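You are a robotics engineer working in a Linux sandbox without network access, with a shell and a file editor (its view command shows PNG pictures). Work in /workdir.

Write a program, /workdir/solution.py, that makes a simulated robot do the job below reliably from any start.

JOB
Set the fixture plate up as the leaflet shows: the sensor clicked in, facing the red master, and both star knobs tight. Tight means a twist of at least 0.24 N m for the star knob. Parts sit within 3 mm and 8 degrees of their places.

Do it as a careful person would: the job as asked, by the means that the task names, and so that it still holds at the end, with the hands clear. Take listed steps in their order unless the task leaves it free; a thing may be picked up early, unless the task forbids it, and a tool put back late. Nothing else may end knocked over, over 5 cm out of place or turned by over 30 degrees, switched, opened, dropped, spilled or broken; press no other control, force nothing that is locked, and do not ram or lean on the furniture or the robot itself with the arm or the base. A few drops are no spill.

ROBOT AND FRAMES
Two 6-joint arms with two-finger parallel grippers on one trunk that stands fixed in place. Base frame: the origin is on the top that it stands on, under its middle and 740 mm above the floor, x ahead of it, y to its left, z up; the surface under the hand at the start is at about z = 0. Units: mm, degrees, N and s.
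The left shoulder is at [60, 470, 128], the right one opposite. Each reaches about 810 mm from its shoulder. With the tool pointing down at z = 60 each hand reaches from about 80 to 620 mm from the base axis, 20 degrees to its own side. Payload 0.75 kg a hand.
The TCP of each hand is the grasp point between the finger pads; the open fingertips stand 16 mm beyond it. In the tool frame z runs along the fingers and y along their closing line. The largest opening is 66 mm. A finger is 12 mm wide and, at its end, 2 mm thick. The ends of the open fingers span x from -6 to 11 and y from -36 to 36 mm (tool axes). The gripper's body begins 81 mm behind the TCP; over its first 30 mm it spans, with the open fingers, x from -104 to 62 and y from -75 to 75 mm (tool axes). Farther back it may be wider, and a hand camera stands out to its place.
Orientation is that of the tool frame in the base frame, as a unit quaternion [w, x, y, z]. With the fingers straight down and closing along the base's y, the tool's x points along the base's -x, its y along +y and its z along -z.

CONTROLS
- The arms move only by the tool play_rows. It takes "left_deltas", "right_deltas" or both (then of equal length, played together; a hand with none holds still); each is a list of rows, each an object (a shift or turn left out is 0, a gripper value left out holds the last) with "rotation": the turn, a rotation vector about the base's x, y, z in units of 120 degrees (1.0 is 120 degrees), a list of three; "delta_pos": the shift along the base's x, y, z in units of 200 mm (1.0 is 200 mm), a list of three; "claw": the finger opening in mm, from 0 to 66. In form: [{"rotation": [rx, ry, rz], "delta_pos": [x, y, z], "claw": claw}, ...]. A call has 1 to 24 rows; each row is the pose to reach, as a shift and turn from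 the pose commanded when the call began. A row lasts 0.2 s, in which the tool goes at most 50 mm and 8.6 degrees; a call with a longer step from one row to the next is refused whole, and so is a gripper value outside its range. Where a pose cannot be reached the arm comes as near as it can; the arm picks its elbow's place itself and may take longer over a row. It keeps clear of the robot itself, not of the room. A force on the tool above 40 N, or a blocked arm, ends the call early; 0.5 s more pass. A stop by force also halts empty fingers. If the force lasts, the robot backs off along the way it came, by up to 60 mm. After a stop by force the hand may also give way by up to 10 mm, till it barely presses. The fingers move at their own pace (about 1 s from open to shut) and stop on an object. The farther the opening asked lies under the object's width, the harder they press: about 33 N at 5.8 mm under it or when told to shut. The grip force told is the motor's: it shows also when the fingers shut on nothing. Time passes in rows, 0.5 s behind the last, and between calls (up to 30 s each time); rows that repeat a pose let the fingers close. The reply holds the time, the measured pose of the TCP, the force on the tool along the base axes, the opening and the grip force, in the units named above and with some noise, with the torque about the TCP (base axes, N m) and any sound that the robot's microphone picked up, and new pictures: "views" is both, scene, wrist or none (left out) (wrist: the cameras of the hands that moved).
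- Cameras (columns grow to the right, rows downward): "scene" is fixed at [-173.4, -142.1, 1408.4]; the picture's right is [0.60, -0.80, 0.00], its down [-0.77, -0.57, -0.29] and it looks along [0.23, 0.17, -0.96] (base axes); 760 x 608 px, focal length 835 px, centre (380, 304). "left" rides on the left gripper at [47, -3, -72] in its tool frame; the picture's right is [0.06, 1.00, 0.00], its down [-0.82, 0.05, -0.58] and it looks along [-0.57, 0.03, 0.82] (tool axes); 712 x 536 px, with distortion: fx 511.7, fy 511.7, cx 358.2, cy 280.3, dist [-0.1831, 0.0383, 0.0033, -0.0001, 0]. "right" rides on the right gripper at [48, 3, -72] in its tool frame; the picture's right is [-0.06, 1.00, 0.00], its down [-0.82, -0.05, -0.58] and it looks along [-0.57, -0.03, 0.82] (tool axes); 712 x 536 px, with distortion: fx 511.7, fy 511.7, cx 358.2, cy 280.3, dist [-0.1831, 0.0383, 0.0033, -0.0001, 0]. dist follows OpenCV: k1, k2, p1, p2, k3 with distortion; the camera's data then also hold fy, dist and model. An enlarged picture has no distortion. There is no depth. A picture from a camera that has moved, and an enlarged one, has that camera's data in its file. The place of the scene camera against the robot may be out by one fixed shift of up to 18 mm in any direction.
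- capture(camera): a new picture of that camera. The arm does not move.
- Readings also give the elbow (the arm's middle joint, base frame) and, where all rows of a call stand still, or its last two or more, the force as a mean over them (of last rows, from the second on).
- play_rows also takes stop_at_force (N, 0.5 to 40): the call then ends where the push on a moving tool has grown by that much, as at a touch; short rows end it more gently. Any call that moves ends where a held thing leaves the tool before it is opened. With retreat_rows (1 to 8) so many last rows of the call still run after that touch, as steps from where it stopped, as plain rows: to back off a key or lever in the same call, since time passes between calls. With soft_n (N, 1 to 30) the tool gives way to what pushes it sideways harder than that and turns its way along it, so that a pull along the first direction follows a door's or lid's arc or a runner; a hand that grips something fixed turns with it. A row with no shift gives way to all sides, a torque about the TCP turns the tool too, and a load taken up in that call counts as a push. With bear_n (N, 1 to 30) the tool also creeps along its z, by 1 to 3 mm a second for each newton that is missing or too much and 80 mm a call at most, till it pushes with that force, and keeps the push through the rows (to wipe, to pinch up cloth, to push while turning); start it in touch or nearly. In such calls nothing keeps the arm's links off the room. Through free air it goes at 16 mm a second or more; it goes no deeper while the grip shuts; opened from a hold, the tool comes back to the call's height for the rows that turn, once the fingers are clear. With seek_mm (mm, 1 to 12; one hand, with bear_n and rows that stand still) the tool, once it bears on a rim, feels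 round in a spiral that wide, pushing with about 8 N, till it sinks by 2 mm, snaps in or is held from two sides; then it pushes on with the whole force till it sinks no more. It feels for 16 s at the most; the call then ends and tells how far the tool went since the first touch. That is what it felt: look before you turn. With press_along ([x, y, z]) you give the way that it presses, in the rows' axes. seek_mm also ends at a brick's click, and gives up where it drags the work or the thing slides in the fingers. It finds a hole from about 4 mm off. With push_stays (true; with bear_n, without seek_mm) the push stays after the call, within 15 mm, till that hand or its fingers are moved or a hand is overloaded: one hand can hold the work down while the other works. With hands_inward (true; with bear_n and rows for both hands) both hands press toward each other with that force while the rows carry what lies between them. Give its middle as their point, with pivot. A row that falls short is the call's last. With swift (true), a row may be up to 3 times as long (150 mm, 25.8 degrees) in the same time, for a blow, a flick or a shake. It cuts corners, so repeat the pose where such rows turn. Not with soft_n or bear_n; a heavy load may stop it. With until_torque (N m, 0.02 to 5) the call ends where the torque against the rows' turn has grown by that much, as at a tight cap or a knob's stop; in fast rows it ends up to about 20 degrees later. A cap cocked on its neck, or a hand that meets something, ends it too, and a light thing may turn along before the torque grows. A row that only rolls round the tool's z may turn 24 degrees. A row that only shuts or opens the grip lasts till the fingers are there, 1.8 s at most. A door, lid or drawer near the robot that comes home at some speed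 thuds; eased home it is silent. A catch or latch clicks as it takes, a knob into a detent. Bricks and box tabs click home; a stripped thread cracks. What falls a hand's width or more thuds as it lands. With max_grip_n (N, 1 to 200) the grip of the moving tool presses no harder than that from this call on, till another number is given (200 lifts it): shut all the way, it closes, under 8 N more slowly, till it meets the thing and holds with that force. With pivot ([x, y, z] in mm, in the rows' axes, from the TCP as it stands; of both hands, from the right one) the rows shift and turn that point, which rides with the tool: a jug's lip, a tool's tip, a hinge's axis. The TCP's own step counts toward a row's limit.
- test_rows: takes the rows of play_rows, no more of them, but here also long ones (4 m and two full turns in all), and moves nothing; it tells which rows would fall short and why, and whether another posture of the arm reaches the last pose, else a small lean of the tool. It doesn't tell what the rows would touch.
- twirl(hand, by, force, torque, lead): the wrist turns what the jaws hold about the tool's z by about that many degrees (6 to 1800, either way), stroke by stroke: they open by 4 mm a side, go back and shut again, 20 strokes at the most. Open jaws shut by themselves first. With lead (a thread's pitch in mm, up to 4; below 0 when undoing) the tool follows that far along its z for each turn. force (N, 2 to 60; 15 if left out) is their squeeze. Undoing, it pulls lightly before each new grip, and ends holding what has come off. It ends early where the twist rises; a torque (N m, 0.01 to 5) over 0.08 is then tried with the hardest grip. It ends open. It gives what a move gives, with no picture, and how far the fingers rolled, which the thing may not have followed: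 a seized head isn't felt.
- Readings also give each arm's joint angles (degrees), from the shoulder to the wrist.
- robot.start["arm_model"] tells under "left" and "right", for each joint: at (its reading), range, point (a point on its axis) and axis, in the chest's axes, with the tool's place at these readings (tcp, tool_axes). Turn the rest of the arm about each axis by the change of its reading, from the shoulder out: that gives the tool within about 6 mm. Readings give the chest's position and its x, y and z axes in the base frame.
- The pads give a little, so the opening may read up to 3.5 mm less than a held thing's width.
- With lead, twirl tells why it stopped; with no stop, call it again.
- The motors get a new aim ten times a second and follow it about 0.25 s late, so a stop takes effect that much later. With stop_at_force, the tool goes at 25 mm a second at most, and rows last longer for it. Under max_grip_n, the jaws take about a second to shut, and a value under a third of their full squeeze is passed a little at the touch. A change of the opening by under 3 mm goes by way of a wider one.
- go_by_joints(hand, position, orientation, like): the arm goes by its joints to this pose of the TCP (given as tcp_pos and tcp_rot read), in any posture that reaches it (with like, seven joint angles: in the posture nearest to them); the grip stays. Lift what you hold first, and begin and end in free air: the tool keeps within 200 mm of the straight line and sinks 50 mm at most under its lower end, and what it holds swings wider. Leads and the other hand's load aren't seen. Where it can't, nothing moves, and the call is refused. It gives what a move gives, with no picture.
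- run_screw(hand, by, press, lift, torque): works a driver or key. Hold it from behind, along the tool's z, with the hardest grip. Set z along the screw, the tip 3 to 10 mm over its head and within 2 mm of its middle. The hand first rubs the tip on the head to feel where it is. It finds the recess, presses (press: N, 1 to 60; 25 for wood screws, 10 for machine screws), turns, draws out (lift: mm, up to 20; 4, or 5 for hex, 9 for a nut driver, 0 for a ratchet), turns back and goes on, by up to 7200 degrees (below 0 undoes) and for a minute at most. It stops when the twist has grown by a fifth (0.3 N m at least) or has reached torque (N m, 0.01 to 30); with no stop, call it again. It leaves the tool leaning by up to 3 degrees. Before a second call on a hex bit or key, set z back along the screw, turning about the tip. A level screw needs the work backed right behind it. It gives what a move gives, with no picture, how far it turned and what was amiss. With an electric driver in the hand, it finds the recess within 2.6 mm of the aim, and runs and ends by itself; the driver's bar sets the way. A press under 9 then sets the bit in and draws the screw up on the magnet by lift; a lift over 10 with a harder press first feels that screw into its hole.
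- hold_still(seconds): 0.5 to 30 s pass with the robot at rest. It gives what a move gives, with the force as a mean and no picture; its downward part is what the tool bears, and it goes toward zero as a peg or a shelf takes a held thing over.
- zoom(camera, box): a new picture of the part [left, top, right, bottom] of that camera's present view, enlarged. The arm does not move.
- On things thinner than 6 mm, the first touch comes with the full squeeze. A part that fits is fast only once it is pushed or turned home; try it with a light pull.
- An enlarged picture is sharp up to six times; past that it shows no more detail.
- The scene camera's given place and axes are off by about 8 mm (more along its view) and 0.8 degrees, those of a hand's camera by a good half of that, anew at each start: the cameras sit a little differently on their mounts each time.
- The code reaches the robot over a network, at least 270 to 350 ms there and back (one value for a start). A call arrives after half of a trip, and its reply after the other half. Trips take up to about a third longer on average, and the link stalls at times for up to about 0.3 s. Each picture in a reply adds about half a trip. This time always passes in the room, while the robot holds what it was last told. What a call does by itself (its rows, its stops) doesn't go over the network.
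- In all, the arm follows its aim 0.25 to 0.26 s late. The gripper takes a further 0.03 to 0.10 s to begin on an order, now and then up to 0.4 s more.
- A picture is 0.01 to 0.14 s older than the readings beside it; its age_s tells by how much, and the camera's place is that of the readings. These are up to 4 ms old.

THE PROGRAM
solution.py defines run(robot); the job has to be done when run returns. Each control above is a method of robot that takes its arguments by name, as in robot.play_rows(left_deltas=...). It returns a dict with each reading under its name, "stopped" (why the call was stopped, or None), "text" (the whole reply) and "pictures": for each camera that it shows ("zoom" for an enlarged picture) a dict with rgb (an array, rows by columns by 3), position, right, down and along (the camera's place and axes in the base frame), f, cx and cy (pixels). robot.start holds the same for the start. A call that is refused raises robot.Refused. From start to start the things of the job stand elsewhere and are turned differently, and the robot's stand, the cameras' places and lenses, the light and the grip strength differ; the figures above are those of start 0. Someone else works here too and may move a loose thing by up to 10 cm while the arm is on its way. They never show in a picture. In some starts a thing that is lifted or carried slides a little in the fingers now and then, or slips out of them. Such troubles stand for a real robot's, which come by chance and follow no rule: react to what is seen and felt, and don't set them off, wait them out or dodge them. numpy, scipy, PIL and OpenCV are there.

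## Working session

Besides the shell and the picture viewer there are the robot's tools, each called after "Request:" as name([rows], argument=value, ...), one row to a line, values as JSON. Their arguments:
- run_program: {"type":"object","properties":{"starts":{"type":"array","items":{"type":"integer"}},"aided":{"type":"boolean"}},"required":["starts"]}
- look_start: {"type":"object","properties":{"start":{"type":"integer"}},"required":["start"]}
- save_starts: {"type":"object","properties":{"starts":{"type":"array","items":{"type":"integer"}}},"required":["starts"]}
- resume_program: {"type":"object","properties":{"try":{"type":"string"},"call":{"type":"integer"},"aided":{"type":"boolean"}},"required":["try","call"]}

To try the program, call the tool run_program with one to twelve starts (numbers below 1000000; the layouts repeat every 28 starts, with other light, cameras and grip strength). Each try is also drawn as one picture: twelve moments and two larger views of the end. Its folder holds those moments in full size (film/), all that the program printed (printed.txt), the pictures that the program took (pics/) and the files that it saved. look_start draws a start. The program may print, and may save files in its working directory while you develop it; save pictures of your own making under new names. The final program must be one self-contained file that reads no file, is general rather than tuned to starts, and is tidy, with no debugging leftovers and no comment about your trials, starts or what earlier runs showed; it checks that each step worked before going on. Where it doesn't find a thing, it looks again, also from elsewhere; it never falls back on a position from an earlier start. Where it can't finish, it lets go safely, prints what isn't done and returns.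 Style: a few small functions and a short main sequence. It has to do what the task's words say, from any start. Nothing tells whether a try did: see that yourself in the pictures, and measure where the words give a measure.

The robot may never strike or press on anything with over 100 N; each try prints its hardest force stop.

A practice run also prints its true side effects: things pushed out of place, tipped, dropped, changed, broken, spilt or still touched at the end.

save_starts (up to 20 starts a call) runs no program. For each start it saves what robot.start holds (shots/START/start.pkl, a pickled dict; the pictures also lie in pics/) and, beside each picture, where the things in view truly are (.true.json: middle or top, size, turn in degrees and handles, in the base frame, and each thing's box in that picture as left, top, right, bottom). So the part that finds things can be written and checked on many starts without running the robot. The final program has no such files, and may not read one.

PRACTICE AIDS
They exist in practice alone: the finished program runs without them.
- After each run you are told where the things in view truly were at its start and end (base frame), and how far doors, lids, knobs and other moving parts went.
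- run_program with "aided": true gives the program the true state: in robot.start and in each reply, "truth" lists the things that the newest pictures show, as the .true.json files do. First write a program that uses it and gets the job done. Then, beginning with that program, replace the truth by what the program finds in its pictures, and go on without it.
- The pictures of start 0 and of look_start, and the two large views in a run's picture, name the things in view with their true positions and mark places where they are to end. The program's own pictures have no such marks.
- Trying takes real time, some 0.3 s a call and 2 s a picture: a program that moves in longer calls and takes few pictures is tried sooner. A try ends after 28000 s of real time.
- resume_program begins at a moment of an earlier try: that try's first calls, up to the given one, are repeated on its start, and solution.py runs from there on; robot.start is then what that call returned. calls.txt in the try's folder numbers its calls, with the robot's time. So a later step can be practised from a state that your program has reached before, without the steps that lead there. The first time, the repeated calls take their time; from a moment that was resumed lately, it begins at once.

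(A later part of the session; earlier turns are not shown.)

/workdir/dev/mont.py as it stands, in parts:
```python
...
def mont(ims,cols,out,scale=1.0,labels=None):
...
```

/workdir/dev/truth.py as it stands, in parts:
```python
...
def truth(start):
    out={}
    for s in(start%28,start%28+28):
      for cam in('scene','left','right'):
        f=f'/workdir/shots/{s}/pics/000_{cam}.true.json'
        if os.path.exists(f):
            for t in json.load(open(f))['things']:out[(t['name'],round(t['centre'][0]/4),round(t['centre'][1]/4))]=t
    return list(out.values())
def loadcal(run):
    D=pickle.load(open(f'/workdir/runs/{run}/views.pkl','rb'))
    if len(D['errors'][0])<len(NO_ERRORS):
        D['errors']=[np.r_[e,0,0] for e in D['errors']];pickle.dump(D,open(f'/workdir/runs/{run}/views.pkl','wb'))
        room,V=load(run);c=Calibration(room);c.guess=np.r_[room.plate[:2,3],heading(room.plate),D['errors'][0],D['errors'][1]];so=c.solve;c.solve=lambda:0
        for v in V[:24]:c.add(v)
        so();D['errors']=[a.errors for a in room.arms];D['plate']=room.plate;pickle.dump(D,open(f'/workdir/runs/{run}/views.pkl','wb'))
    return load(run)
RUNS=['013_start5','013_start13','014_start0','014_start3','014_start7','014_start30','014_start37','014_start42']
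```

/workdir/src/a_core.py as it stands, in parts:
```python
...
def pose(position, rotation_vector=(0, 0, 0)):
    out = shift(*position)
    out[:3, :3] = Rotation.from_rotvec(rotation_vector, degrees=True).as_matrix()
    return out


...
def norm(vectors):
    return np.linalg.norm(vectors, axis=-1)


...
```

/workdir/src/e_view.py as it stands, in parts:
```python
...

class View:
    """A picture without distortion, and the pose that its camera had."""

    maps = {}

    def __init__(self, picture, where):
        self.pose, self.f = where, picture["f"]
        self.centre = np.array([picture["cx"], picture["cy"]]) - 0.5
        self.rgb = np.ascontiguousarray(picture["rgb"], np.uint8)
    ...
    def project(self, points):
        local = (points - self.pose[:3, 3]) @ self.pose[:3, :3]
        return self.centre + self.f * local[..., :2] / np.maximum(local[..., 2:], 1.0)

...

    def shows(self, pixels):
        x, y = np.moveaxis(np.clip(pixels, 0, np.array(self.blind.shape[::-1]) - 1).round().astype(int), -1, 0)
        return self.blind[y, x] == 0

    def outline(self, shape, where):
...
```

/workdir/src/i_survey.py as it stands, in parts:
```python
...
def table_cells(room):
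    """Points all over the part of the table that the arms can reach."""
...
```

```bash
cd /workdir && cat src/h_calibrate.py dev/lib.py dev/fake.py dev/truth.py dev/r_survey.py dev/build.sh
```

```text
# ---------------------------------------------------------------- calibration on the plate

LANDMARKS = np.vstack([BUSHINGS, oblong(-64, 78, -120, 120), [(0, 72, STUD_HEIGHT), (0, -72, STUD_HEIGHT)]])


def dark_spots(view):
    """The middles of dark, round spots on a light ground."""
    grey = cv2.cvtColor(view.rgb, cv2.COLOR_RGB2GRAY)
    ground = cv2.morphologyEx(grey, cv2.MORPH_CLOSE, np.ones((55, 55)))
    mask = ((grey < 0.5 * ground) & (ground > 60)).astype(np.uint8)
    spots = []
    for contour in cv2.findContours(mask, cv2.RETR_LIST, cv2.CHAIN_APPROX_NONE)[0]:
        if 20 < len(contour) < 220:
            middle, (short, long), _ = cv2.fitEllipse(contour)
            size = long * norm(view.at_height(middle, PLATE_TOP) - view.pose[:3, 3]) / view.f
            if (9 < size < 17 and short > 0.5 * long
                    and abs(cv2.contourArea(contour) / (np.pi * short * long / 4) - 1) < 0.08):
                spots.append(middle)
    return np.array(spots).reshape(-1, 2)


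def match_bushings(view, spots):
    """The best way to lay the pattern of bushings on the spots, as pairs of plate points and pixels."""
    seen, pattern = view.at_height(spots, PLATE_TOP) @ [1, 1j, 0], BUSHINGS @ [1, 1j, 0]
    best = (4.0, None)
    for (i, j), (k, m) in itertools.product(itertools.permutations(range(len(seen)), 2),
                                            itertools.combinations(range(len(pattern)), 2)):
        scale = (pattern[k] - pattern[m]) / (seen[i] - seen[j] + 1e-9)
        if abs(abs(scale) - 1) < 0.2:
            misses = np.abs((pattern[k] + scale * (seen - seen[i]))[:, None] - pattern)
            hit = misses.min(0) < 7
            merit = (1 - misses.min(0)[hit] / 14).sum()
            if merit > best[0]:
                best = (merit, (BUSHINGS[hit], spots[misses.argmin(0)[hit]], -np.angle(scale, deg=True)))
    return best[1]


def find_plate(view):
    """The plate's pose as this view has it, or None."""
    match = match_bushings(view, dark_spots(view))
    if not match:
        return None
    points, pixels, angle = match
    start = shift(*view.at_height(pixels, PLATE_TOP).mean(0)) @ turn("z", angle) @ shift(*-points.mean(0))
    change = least_squares(lambda x: np.r_[(view.project(apply(moved(start, x[:3], x[3:]), points)) - pixels).ravel(),
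                                           x / 10], np.zeros(6), loss="soft_l1").x
    start = moved(start, change[:3], change[3:])
    fit = max((fit_edges(PLATE, start @ turn("z", half), [view], [3, 3, 5, 2, 2, 1], (4, 3, 2, 1.5, 1.5))
               for half in (0, 180)), key=lambda fit: fit.score)
    return fit.pose if fit.score > 0.4 else None


class Calibration:
    """Finds the arms' errors and the plate's pose from pictures of the plate."""

    def __init__(self, room):
        self.room, self.sightings, self.guess = room, [], None

    def add(self, view):
        plate = find_plate(view)
        if plate is None:
            return False
        points = apply(plate, LANDMARKS)
        local = apply(inverse(view.pose), points)
        self.sightings.append((view.arm, view.joints, local[:, :2] / local[:, 2:], view.shows(view.project(points))))
        if self.guess is None:
            self.guess = np.r_[plate[:2, 3], heading(plate), NO_ERRORS, NO_ERRORS]
        self.solve()
        return True

    def misses(self, x):
        plate, errors = shift(x[0], x[1], PLATE_TOP) @ turn("z", x[2]), np.split(x[3:], 2)
        out = [error / ERROR_SPREAD for error in errors]
        for arm, error in zip(self.room.arms, errors):
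            own = [sighting[1:] for sighting in self.sightings if sighting[0] is arm]
            if own:
                joints, seen, shown = map(np.array, zip(*own))
                local = apply(inverse(arm.camera(joints, error)) @ plate, LANDMARKS)
                out.append(1000 * (local[..., :2] / local[..., 2:] - seen)[shown].ravel())
        return np.concatenate(out)

    def solve(self):
        result = least_squares(self.misses, self.guess, loss="soft_l1", f_scale=2.0, max_nfev=40)
        self.guess = x = result.x
        self.room.plate = shift(x[0], x[1], PLATE_TOP) @ turn("z", x[2])
        for arm, error in zip(self.room.arms, np.split(x[3:], 2)):
            arm.errors = error

    def count(self, arm):
        return sum(sighting[0] is arm for sighting in self.sightings)


def spread_out(arm, tools, count):
    """So many of the poses, with joint angles as unlike as can be."""
    joints = arm.joints_for(tools) / [15, 20, 30, 20, 20, 80]
    chosen = [norm(joints - joints.mean(0)).argmax()]
    while len(chosen) < count:
        chosen.append(norm(joints[:, None] - joints[chosen]).min(1).argmax())
    return tools[chosen]


def calibrate(room):
    """Looks for the plate, and then at it from all sides with each hand. Gives the pictures taken."""
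    calibration, views = Calibration(room), []

    def sight(arm, tool):
        views.append(room.look_from(arm, tool))
        calibration.add(views[-1])

    for arm in room.arms:
        room.park(arm)
    for arm in room.arms:
        for across in (0, 130, -130, 60, -60, 260, -260):
            if not calibration.count(arm):
                target = room.plate[:3, 3] if room.plate is not None else [300, across, PLATE_TOP]
                tools = room.viewpoints(arm, [target], (300, 380))
                if len(tools):
                    sight(arm, next(travel_order(arm, tools)))
        for _ in range(3):
            if 0 < calibration.count(arm) < 10:
                tools = room.viewpoints(arm, apply(room.plate, BUSHINGS / 4), (200, 320), 2500, 50)
                for tool in travel_order(arm, spread_out(arm, tools, 12 - calibration.count(arm))):
                    sight(arm, tool)
        if calibration.count(arm) < 8:
            raise Trouble(f"the {arm.hand} camera did not see the plate often enough")
    room.calibration = calibration
    return [place_view(view) for view in views]
import glob,os,sys,pickle,json,time
sys.path.insert(0,'/workdir/dev')
for _f in sorted(glob.glob('/workdir/src/*.py')): exec(compile(open(_f).read(),_f,'exec'))
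np.set_printoptions(precision=2,suppress=True,linewidth=200)
from mont import mont
def overlay(view,items,gamma=.7,crop=None,scale=1):
    im=np.ascontiguousarray((255*(view.rgb[...,::-1]/255.)**gamma).clip(0,255).astype('u1'))
    if scale!=1: im=cv2.resize(im,None,fx=scale,fy=scale,interpolation=cv2.INTER_CUBIC)
    allp=[]
    for shape,T in items:
        s=shape.seen_edges(apply(inverse(T),view.pose[:3,3]))
        p=(view.project(apply(T,s[:,:3]))+.5)*scale-.5;allp.append(p)
        for u in p:
            if np.abs(u).max()<9000: cv2.circle(im,tuple((u*16).round().astype(int)),16,(0,255,0) ,-1,cv2.LINE_AA,4)
    if crop:
        p=np.vstack(allp);c=((p.min(0)+p.max(0))/2).astype(int);im=cv2.getRectSubPix(im,(crop,crop),(float(c[0]),float(c[1])))
    return im
exec(open('/workdir/dev/lib.py').read())
class Fake:
    def __init__(s,start): s.start=start
def load(run):
    D=pickle.load(open(f'/workdir/runs/{run}/views.pkl','rb'));room=Room(Fake(D['start']));room.plate=D['plate']
    for a,e in zip(room.arms,D['errors']):a.errors=e
    V=[]
    for d in D['views']:
        v=View(dict(rgb=cv2.imdecode(d['jpg'],1),f=d['f'],cx=d['centre'][0]+.5,cy=d['centre'][1]+.5),None);v.border=cv2.imdecode(d['border'],0)
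        v.arm=room.arms[HANDS.index(d['hand'])];v.joints=d['joints'];v.opening=d['opening'];V.append(place_view(v))
    return room,V
exec(open('/workdir/dev/fake.py').read())
KINDS={'rest pin':PIN,'heel post':POST,'orange corner locator':ORANGE,'blue corner locator':BLUE,'sensor holder':HOLDER,'part sensor':SENSOR,'setting master':MASTER,'clamp strap':STRAP,'star knob':KNOB,'pin rack':RACK}
YAW0={HOLDER:90,SENSOR:90,MASTER:90}
def truth(start):
    out={}
    for s in(start%28,start%28+28):
      for cam in('scene','left','right'):
        f=f'/workdir/shots/{s}/pics/000_{cam}.true.json'
        if os.path.exists(f):
            for t in json.load(open(f))['things']:out[(t['name'],round(t['centre'][0]/4),round(t['centre'][1]/4))]=t
    return list(out.values())
def loadcal(run):
    D=pickle.load(open(f'/workdir/runs/{run}/views.pkl','rb'))
    if len(D['errors'][0])<len(NO_ERRORS):
        D['errors']=[np.r_[e,0,0] for e in D['errors']];pickle.dump(D,open(f'/workdir/runs/{run}/views.pkl','wb'))
        room,V=load(run);c=Calibration(room);c.guess=np.r_[room.plate[:2,3],heading(room.plate),D['errors'][0],D['errors'][1]];so=c.solve;c.solve=lambda:0
        for v in V[:24]:c.add(v)
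        so();D['errors']=[a.errors for a in room.arms];D['plate']=room.plate;pickle.dump(D,open(f'/workdir/runs/{run}/views.pkl','wb'))
    return load(run)
RUNS=['013_start5','013_start13','014_start0','014_start3','014_start7','014_start30','014_start37','014_start42']

import pickle,time
def dump(room,views,name='views.pkl'):
    pickle.dump(dict(plate=room.plate,errors=[a.errors for a in room.arms],start={k:v for k,v in room.arms[0].robot.start.items()},
      views=[dict(jpg=cv2.imencode('.png',v.rgb)[1],hand=v.arm.hand,joints=v.joints,opening=v.opening,f=v.f,centre=v.centre,border=cv2.imencode('.png',v.border)[1]) for v in views]),open(name,'wb'))
def run(robot):
    np.set_printoptions(precision=1,suppress=True,linewidth=200)
    room=Room(robot);t=time.process_time()
    views=calibrate(room);c=room.calibration
    m=c.misses(c.guess)[42:]
    print('cal',len(views),len(c.sightings),'rms',np.sqrt(np.mean(m**2)).round(2),c.guess[:3],round(time.process_time()-t))
    more=survey(room,views,table_cells(room));print('survey',len(more),round(time.process_time()-t))
    dump(room,views+more)
#!/bin/bash
cd /workdir; cat src/*.py "$@" > solution.py; python3 -c "import solution"
```

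```bash
cd /workdir && python3 - <<'E'
exec(open('dev/truth.py').read())
for t in truth(0): print({k:v for k,v in t.items() if k not in('box',)})
E
```

```text
{'name': 'rest pin', 'centre': [171.0, 34.0, 12.0], 'size': [16.0, 16.0, 24.0], 'yaw': 150.0, 'tilt': 0, 'foot_top_z': [0.0, 24.0]}
{'name': 'rest pin', 'centre': [300.0, 328.0, 12.0], 'size': [16.0, 16.0, 24.0], 'yaw': -37.0, 'tilt': 0, 'foot_top_z': [0.0, 24.0]}
{'name': 'rest pin', 'centre': [421.0, 122.0, 12.0], 'size': [16.0, 16.0, 24.0], 'yaw': 123.0, 'tilt': 0, 'foot_top_z': [0.0, 24.0]}
{'name': 'heel post', 'centre': [144.0, 332.0, 27.0], 'size': [18.0, 18.0, 54.0], 'yaw': -8.0, 'tilt': 0, 'foot_top_z': [0.0, 54.0]}
{'name': 'heel post', 'centre': [217.0, 62.0, 27.0], 'size': [18.0, 18.0, 54.0], 'yaw': 45.0, 'tilt': 0, 'foot_top_z': [0.0, 54.0]}
{'name': 'orange corner locator', 'centre': [365.0, 232.0, 12.0], 'size': [34.0, 34.0, 24.0], 'yaw': -130.0, 'tilt': 0, 'foot_top_z': [0.0, 24.0]}
{'name': 'blue corner locator', 'centre': [437.0, -42.0, 12.0], 'size': [34.0, 34.0, 24.0], 'yaw': -150.0, 'tilt': 0, 'foot_top_z': [0.0, 24.0]}
{'name': 'blue corner locator', 'centre': [403.0, 315.0, 12.0], 'size': [34.0, 34.0, 24.0], 'yaw': 99.0, 'tilt': 0, 'foot_top_z': [0.0, 24.0]}
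{'name': 'blue corner locator', 'centre': [470.0, 85.0, 12.0], 'size': [34.0, 34.0, 24.0], 'yaw': -4.0, 'tilt': 0, 'foot_top_z': [0.0, 24.0]}
{'name': 'sensor holder', 'centre': [219.0, 493.0, 14.0], 'size': [50.0, 24.0, 27.0], 'yaw': 94.0, 'tilt': 0, 'foot_top_z': [0.0, 27.0]}
{'name': 'setting master', 'centre': [224.0, -361.0, 26.0], 'size': [110.0, 80.0, 52.0], 'yaw': 18.0, 'tilt': 0, 'foot_top_z': [0.0, 52.0]}
{'name': 'clamp strap', 'centre': [197.0, -159.0, 6.0], 'size': [76.0, 22.0, 12.0], 'yaw': -86.0, 'tilt': 0, 'foot_top_z': [0.0, 12.0]}
{'name': 'clamp strap', 'centre': [92.0, -111.0, 6.0], 'size': [76.0, 22.0, 12.0], 'yaw': -46.0, 'tilt': 0, 'foot_top_z': [0.0, 12.0]}
{'name': 'part sensor', 'centre': [252.0, 429.0, 21.0], 'size': [24.0, 13.0, 41.0], 'yaw': -165.0, 'tilt': 0, 'foot_top_z': [0.0, 41.0]}
{'name': 'star knob', 'centre': [267.0, -183.0, 13.0], 'size': [32.0, 28.0, 25.0], 'yaw': 6.0, 'tilt': 0, 'foot_top_z': [0.0, 25.0]}
{'name': 'star knob', 'centre': [480.0, -255.0, 13.0], 'size': [32.0, 28.0, 25.0], 'yaw': 180.0, 'tilt': 0, 'foot_top_z': [0.0, 25.0]}
{'name': 'pin rack', 'centre': [230.0, 290.0, 9.0], 'size': [200.0, 44.0, 17.0], 'yaw': -90.0, 'tilt': 0, 'foot_top_z': [0.0, 17.0]}
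```

View /workdir/start0/pics/000_scene.png

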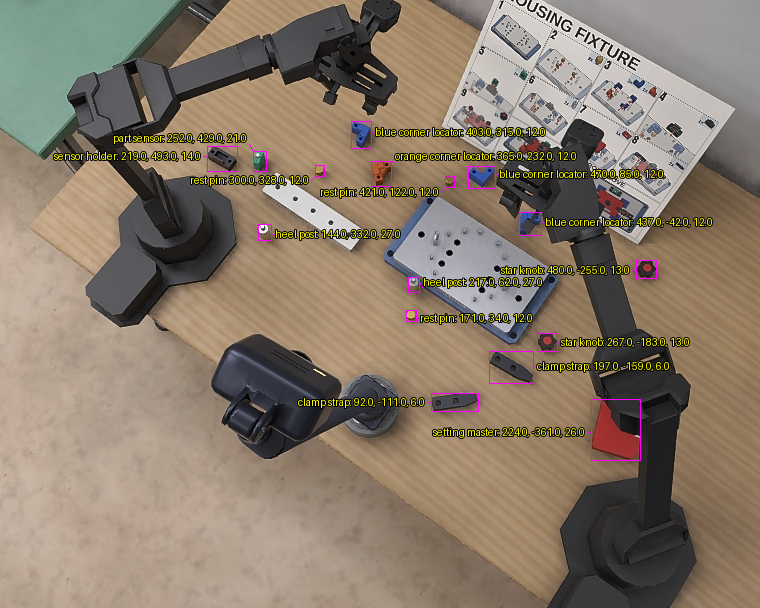

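```bash
cd /workdir && cat dev/mont.py && python3 - <<'E'
exec(open('dev/truth.py').read())
room,V=loadcal('013_start13')
print(len(V))
mont([v.rgb[...,::-1] for v in V[24:44]],5,'tmp/m.png',0.4)
for t in truth(13): print(t['name'],t['centre'],t['yaw'],t['tilt'],t['foot_top_z'])
E
```

```text
import sys,cv2,numpy as np
def mont(ims,cols,out,scale=1.0,labels=None):
    ims=[cv2.resize(i,None,fx=scale,fy=scale,interpolation=cv2.INTER_AREA if scale<1 else cv2.INTER_CUBIC) for i in ims]
    h=max(i.shape[0] for i in ims);w=max(i.shape[1] for i in ims)
    rows=(len(ims)+cols-1)//cols
    M=np.zeros((rows*h,cols*w,3),np.uint8)
    for k,i in enumerate(ims):
        M[k//cols*h:k//cols*h+i.shape[0],k%cols*w:k%cols*w+i.shape[1]]=i
        if labels: cv2.putText(M,str(labels[k]),(k%cols*w+4,k//cols*h+16),0,0.5,(0,255,255),1,cv2.LINE_AA)
    cv2.imwrite(out,M)
if __name__=='__main__':
    out,cols,scale=sys.argv[1],int(sys.argv[2]),float(sys.argv[3])
    fs=sys.argv[4:]
    mont([cv2.imread(f) for f in fs],cols,out,scale,[f.replace('runs/','').replace('pics/','')[-28:] for f in fs])
44
rest pin [377.0, 44.0, 12.0] -36.0 0 [0.0, 24.0]
rest pin [193.0, 16.0, 12.0] 99.0 0 [0.0, 24.0]
rest pin [395.0, 201.0, 12.0] -17.0 0 [0.0, 24.0]
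heel post [197.0, -52.0, 9.0] -124.0 90 [-4.0, 21.0]
heel post [64.0, 58.0, 27.0] 169.0 0 [0.0, 54.0]
orange corner locator [304.0, 232.0, 12.0] 78.0 0 [0.0, 24.0]
blue corner locator [281.0, 342.0, 12.0] -155.0 0 [0.0, 24.0]
blue corner locator [106.0, 222.0, 12.0] -168.0 0 [0.0, 24.0]
blue corner locator [128.0, 362.0, 12.0] -132.0 0 [0.0, 24.0]
sensor holder [450.0, 207.0, 14.0] -154.0 0 [0.0, 27.0]
setting master [408.0, -464.0, 26.0] 151.0 0 [0.0, 52.0]
clamp strap [182.0, -289.0, 6.0] -57.0 0 [0.0, 12.0]
clamp strap [203.0, -143.0, 6.0] 85.0 0 [0.0, 12.0]
part sensor [149.0, -67.0, 7.0] 108.0 90 [0.0, 13.0]
star knob [287.0, -251.0, 13.0] -44.0 3 [-1.0, 27.0]
star knob [452.0, -155.0, 13.0] 149.0 0 [0.0, 25.0]
```

View /workdir/tmp/m.png

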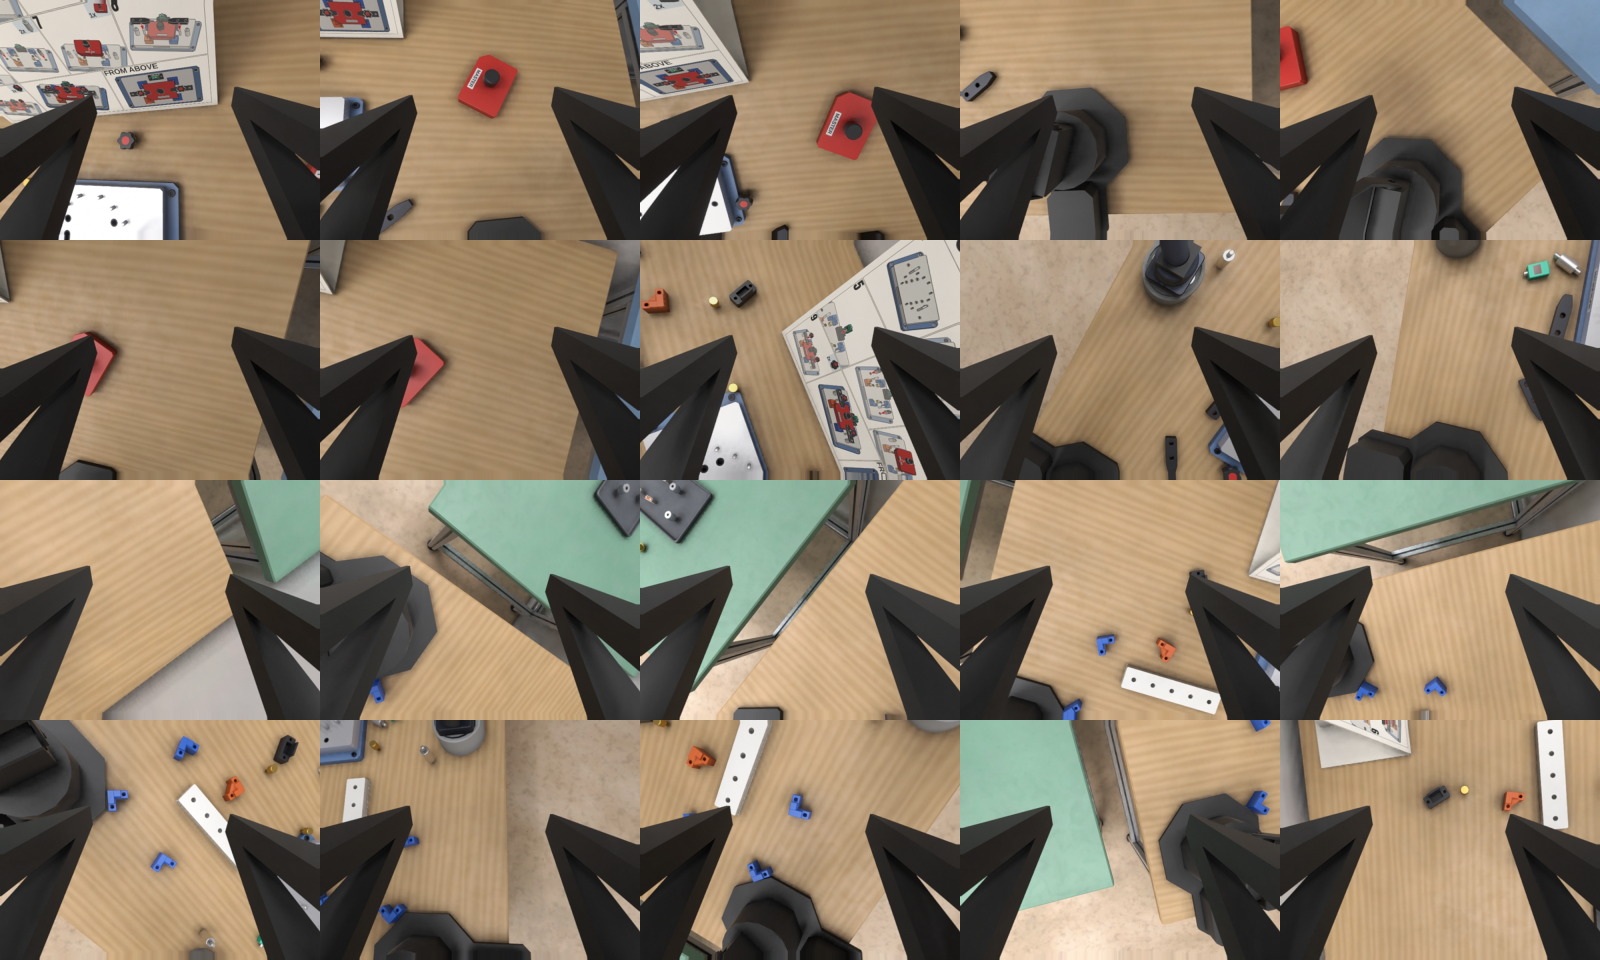

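```bash
cd /workdir && cat > src/j_colours.py <<'E'


# ---------------------------------------------------------------- colours

COLOURS = ("unknown", "wood", "brass", "orange", "red", "green", "blue", "dark", "light")


def chroma(rgb):
    """Red and blue against green, as logarithms."""
    logs = np.log(rgb + np.float32(8))
    return logs[..., ::2] - logs[..., 1:2]


def wood_chroma(views, cells):
    """The table's colour as these views have it."""
    samples = []
    for view in views:
        pixels = view.project(cells)
        x, y = pixels[view.shows(pixels)].round().astype(int).T
        samples.append(chroma(view.rgb[y, x]))
    return np.median(np.vstack(samples), 0)


def colour_map(view):
    """For each pixel, its colour as an index into COLOURS."""
    rgb = cv2.GaussianBlur(view.rgb, (3, 3), 0.7)
    red, blue = np.moveaxis(chroma(rgb) - view.arm.wood, -1, 0)
    wood = (np.hypot(red, blue) < 0.08) & (view.blind == 0)
    level = np.median(rgb[..., 1][wood]) if wood.mean() > 0.02 else 130
    grey = blue - red > 0.23
    tests = {"unknown": view.blind > 0,
             "green": (red < -0.45) & (blue < 0.3),
             "blue": blue > 0.5,
             "red": (red > 0.17) & (blue > 0.03),
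             "orange": (red > 0.24) & (red > -0.5 * blue),
             "brass": blue < -0.15,
             "dark": grey & (rgb[..., 1] < 0.7 * level) | (rgb[..., 1] < 0.25 * level),
             "light": grey}
    return np.select(list(tests.values()), [COLOURS.index(name) for name in tests], 1).astype(np.uint8)
E
cat >> dev/truth.py <<'E'
PAL=np.array([(60,0,60),(110,150,190),(0,230,255),(0,120,255),(0,0,220),(0,200,0),(255,80,0),(20,20,20),(255,255,255)],'u1')
def prep(run):
    room,V=loadcal(run)
    for a in room.arms:a.wood=wood_chroma([v for v in V if v.arm is a],table_cells(room))
    return room,V
E
python3 - <<'E'
exec(open('dev/truth.py').read())
rows=[]
names=['rest pin','heel post','orange corner locator','blue corner locator','sensor holder','part sensor','setting master','clamp strap','star knob']
for run in RUNS:
    room,V=prep(run);T=truth(int(run.split('start')[1]));a=[];b=[]
    for n in names+['heel post','rest pin','part sensor']:
        ts=[t for t in T if t['name']==n]
        if not ts: a.append(np.zeros((70,70,3),'u1'));b.append(a[-1]);continue
        t=ts[-1 if len(a)>=9 else 0];c=np.array(t['centre'])
        ok=[v for v in V if v.shows(v.project(c+np.array([[20,0,0],[-20,0,0],[0,20,0],[0,-20,0]]))).all()]
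        if not ok: a.append(np.zeros((70,70,3),'u1'));b.append(a[-1]);continue
        v=ok[-1 if len(a)<9 else 0];p=v.project(c);s=int(v.f/norm(c-v.pose[:3,3])*max(t['size'])*1.2)+24
        a.append(cv2.resize(cv2.getRectSubPix(v.rgb[...,::-1].copy(),(s,s),tuple(p)),(70,70)));b.append(cv2.resize(cv2.getRectSubPix(PAL[colour_map(v)],(s,s),tuple(p.round())),(70,70),interpolation=0))
    rows+=a+b
mont(rows,12,'tmp/m.png',1.3)
E
```

```text
(no output)
```

View /workdir/tmp/m.png

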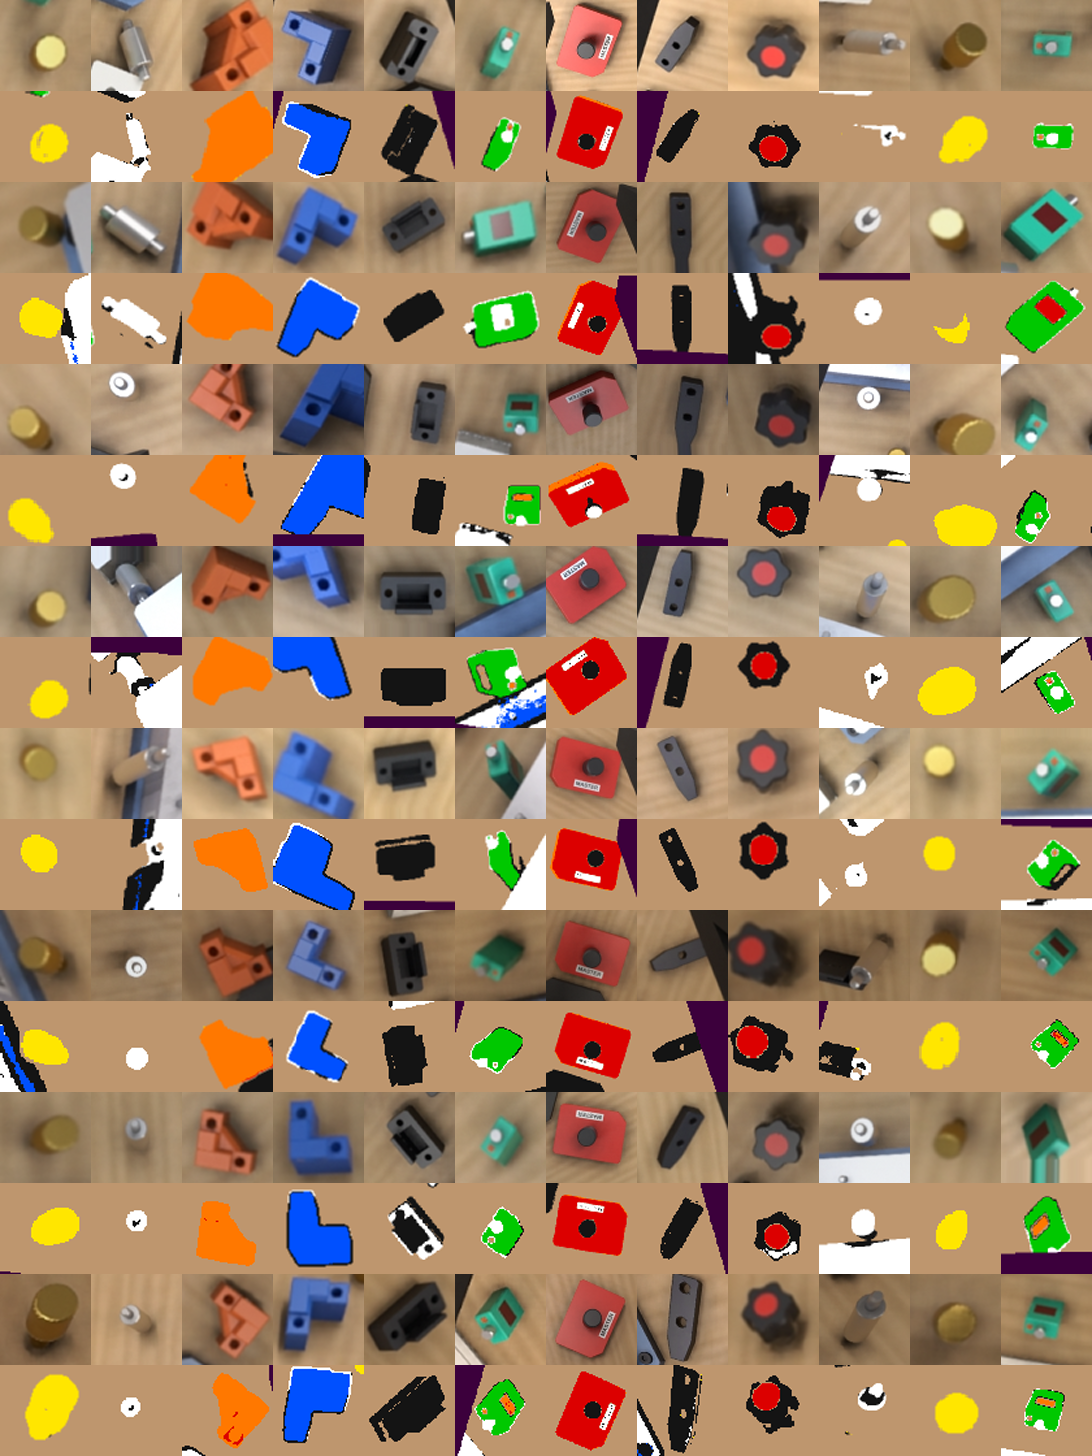

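```bash
cd /workdir && python3 - <<'E'
import re
s=open('src/j_colours.py').read()
s=s.replace('"brass": blue < -0.15,','"brass": (blue < -0.15) | (blue < 0.03) & (red + blue < -0.17),')
open('src/j_colours.py','w').write(s)
s=open('src/e_view.py').read()
s=s.replace('''    def shows(self, pixels):
        x, y = np.moveaxis(np.clip(pixels, 0, np.array(self.blind.shape[::-1]) - 1).round().astype(int), -1, 0)
        return self.blind[y, x] == 0
''','''    def shows(self, pixels):
        return pick(self.blind, pixels) == 0
''').replace('''class View:''','''def pick(image, pixels):
    x, y = np.moveaxis(np.clip(pixels, 0, np.array(image.shape[1::-1]) - 1).round().astype(int), -1, 0)
    return image[y, x]


class View:''')
open('src/e_view.py','w').write(s)
s=open('src/j_colours.py').read()
s=s.replace('''        x, y = pixels[view.shows(pixels)].round().astype(int).T
        samples.append(chroma(view.rgb[y, x]))''','''        samples.append(chroma(pick(view.rgb, pixels[view.shows(pixels)])))''')
open('src/j_colours.py','w').write(s)
E
python3 - <<'E'
exec(open('dev/truth.py').read())
ims=[]
for run in RUNS[:4]:
    room,V=prep(run)
    g=np.mgrid[-100:760:2,-760:760:2,0:1].transpose(1,2,3,0)[:,:,0].astype(float)
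    L=np.array([pick(colour_map(v),v.project(g)) for v in V])
    cnt=np.array([(L==k).sum(0) for k in range(9)]).astype(float);cnt[0]=.1;cnt[1]*=3
    ims.append(PAL[cnt.argmax(0)][::-1,::-1])
mont(ims,2,'tmp/m.png',1)
E
```

```text
(no output)
```

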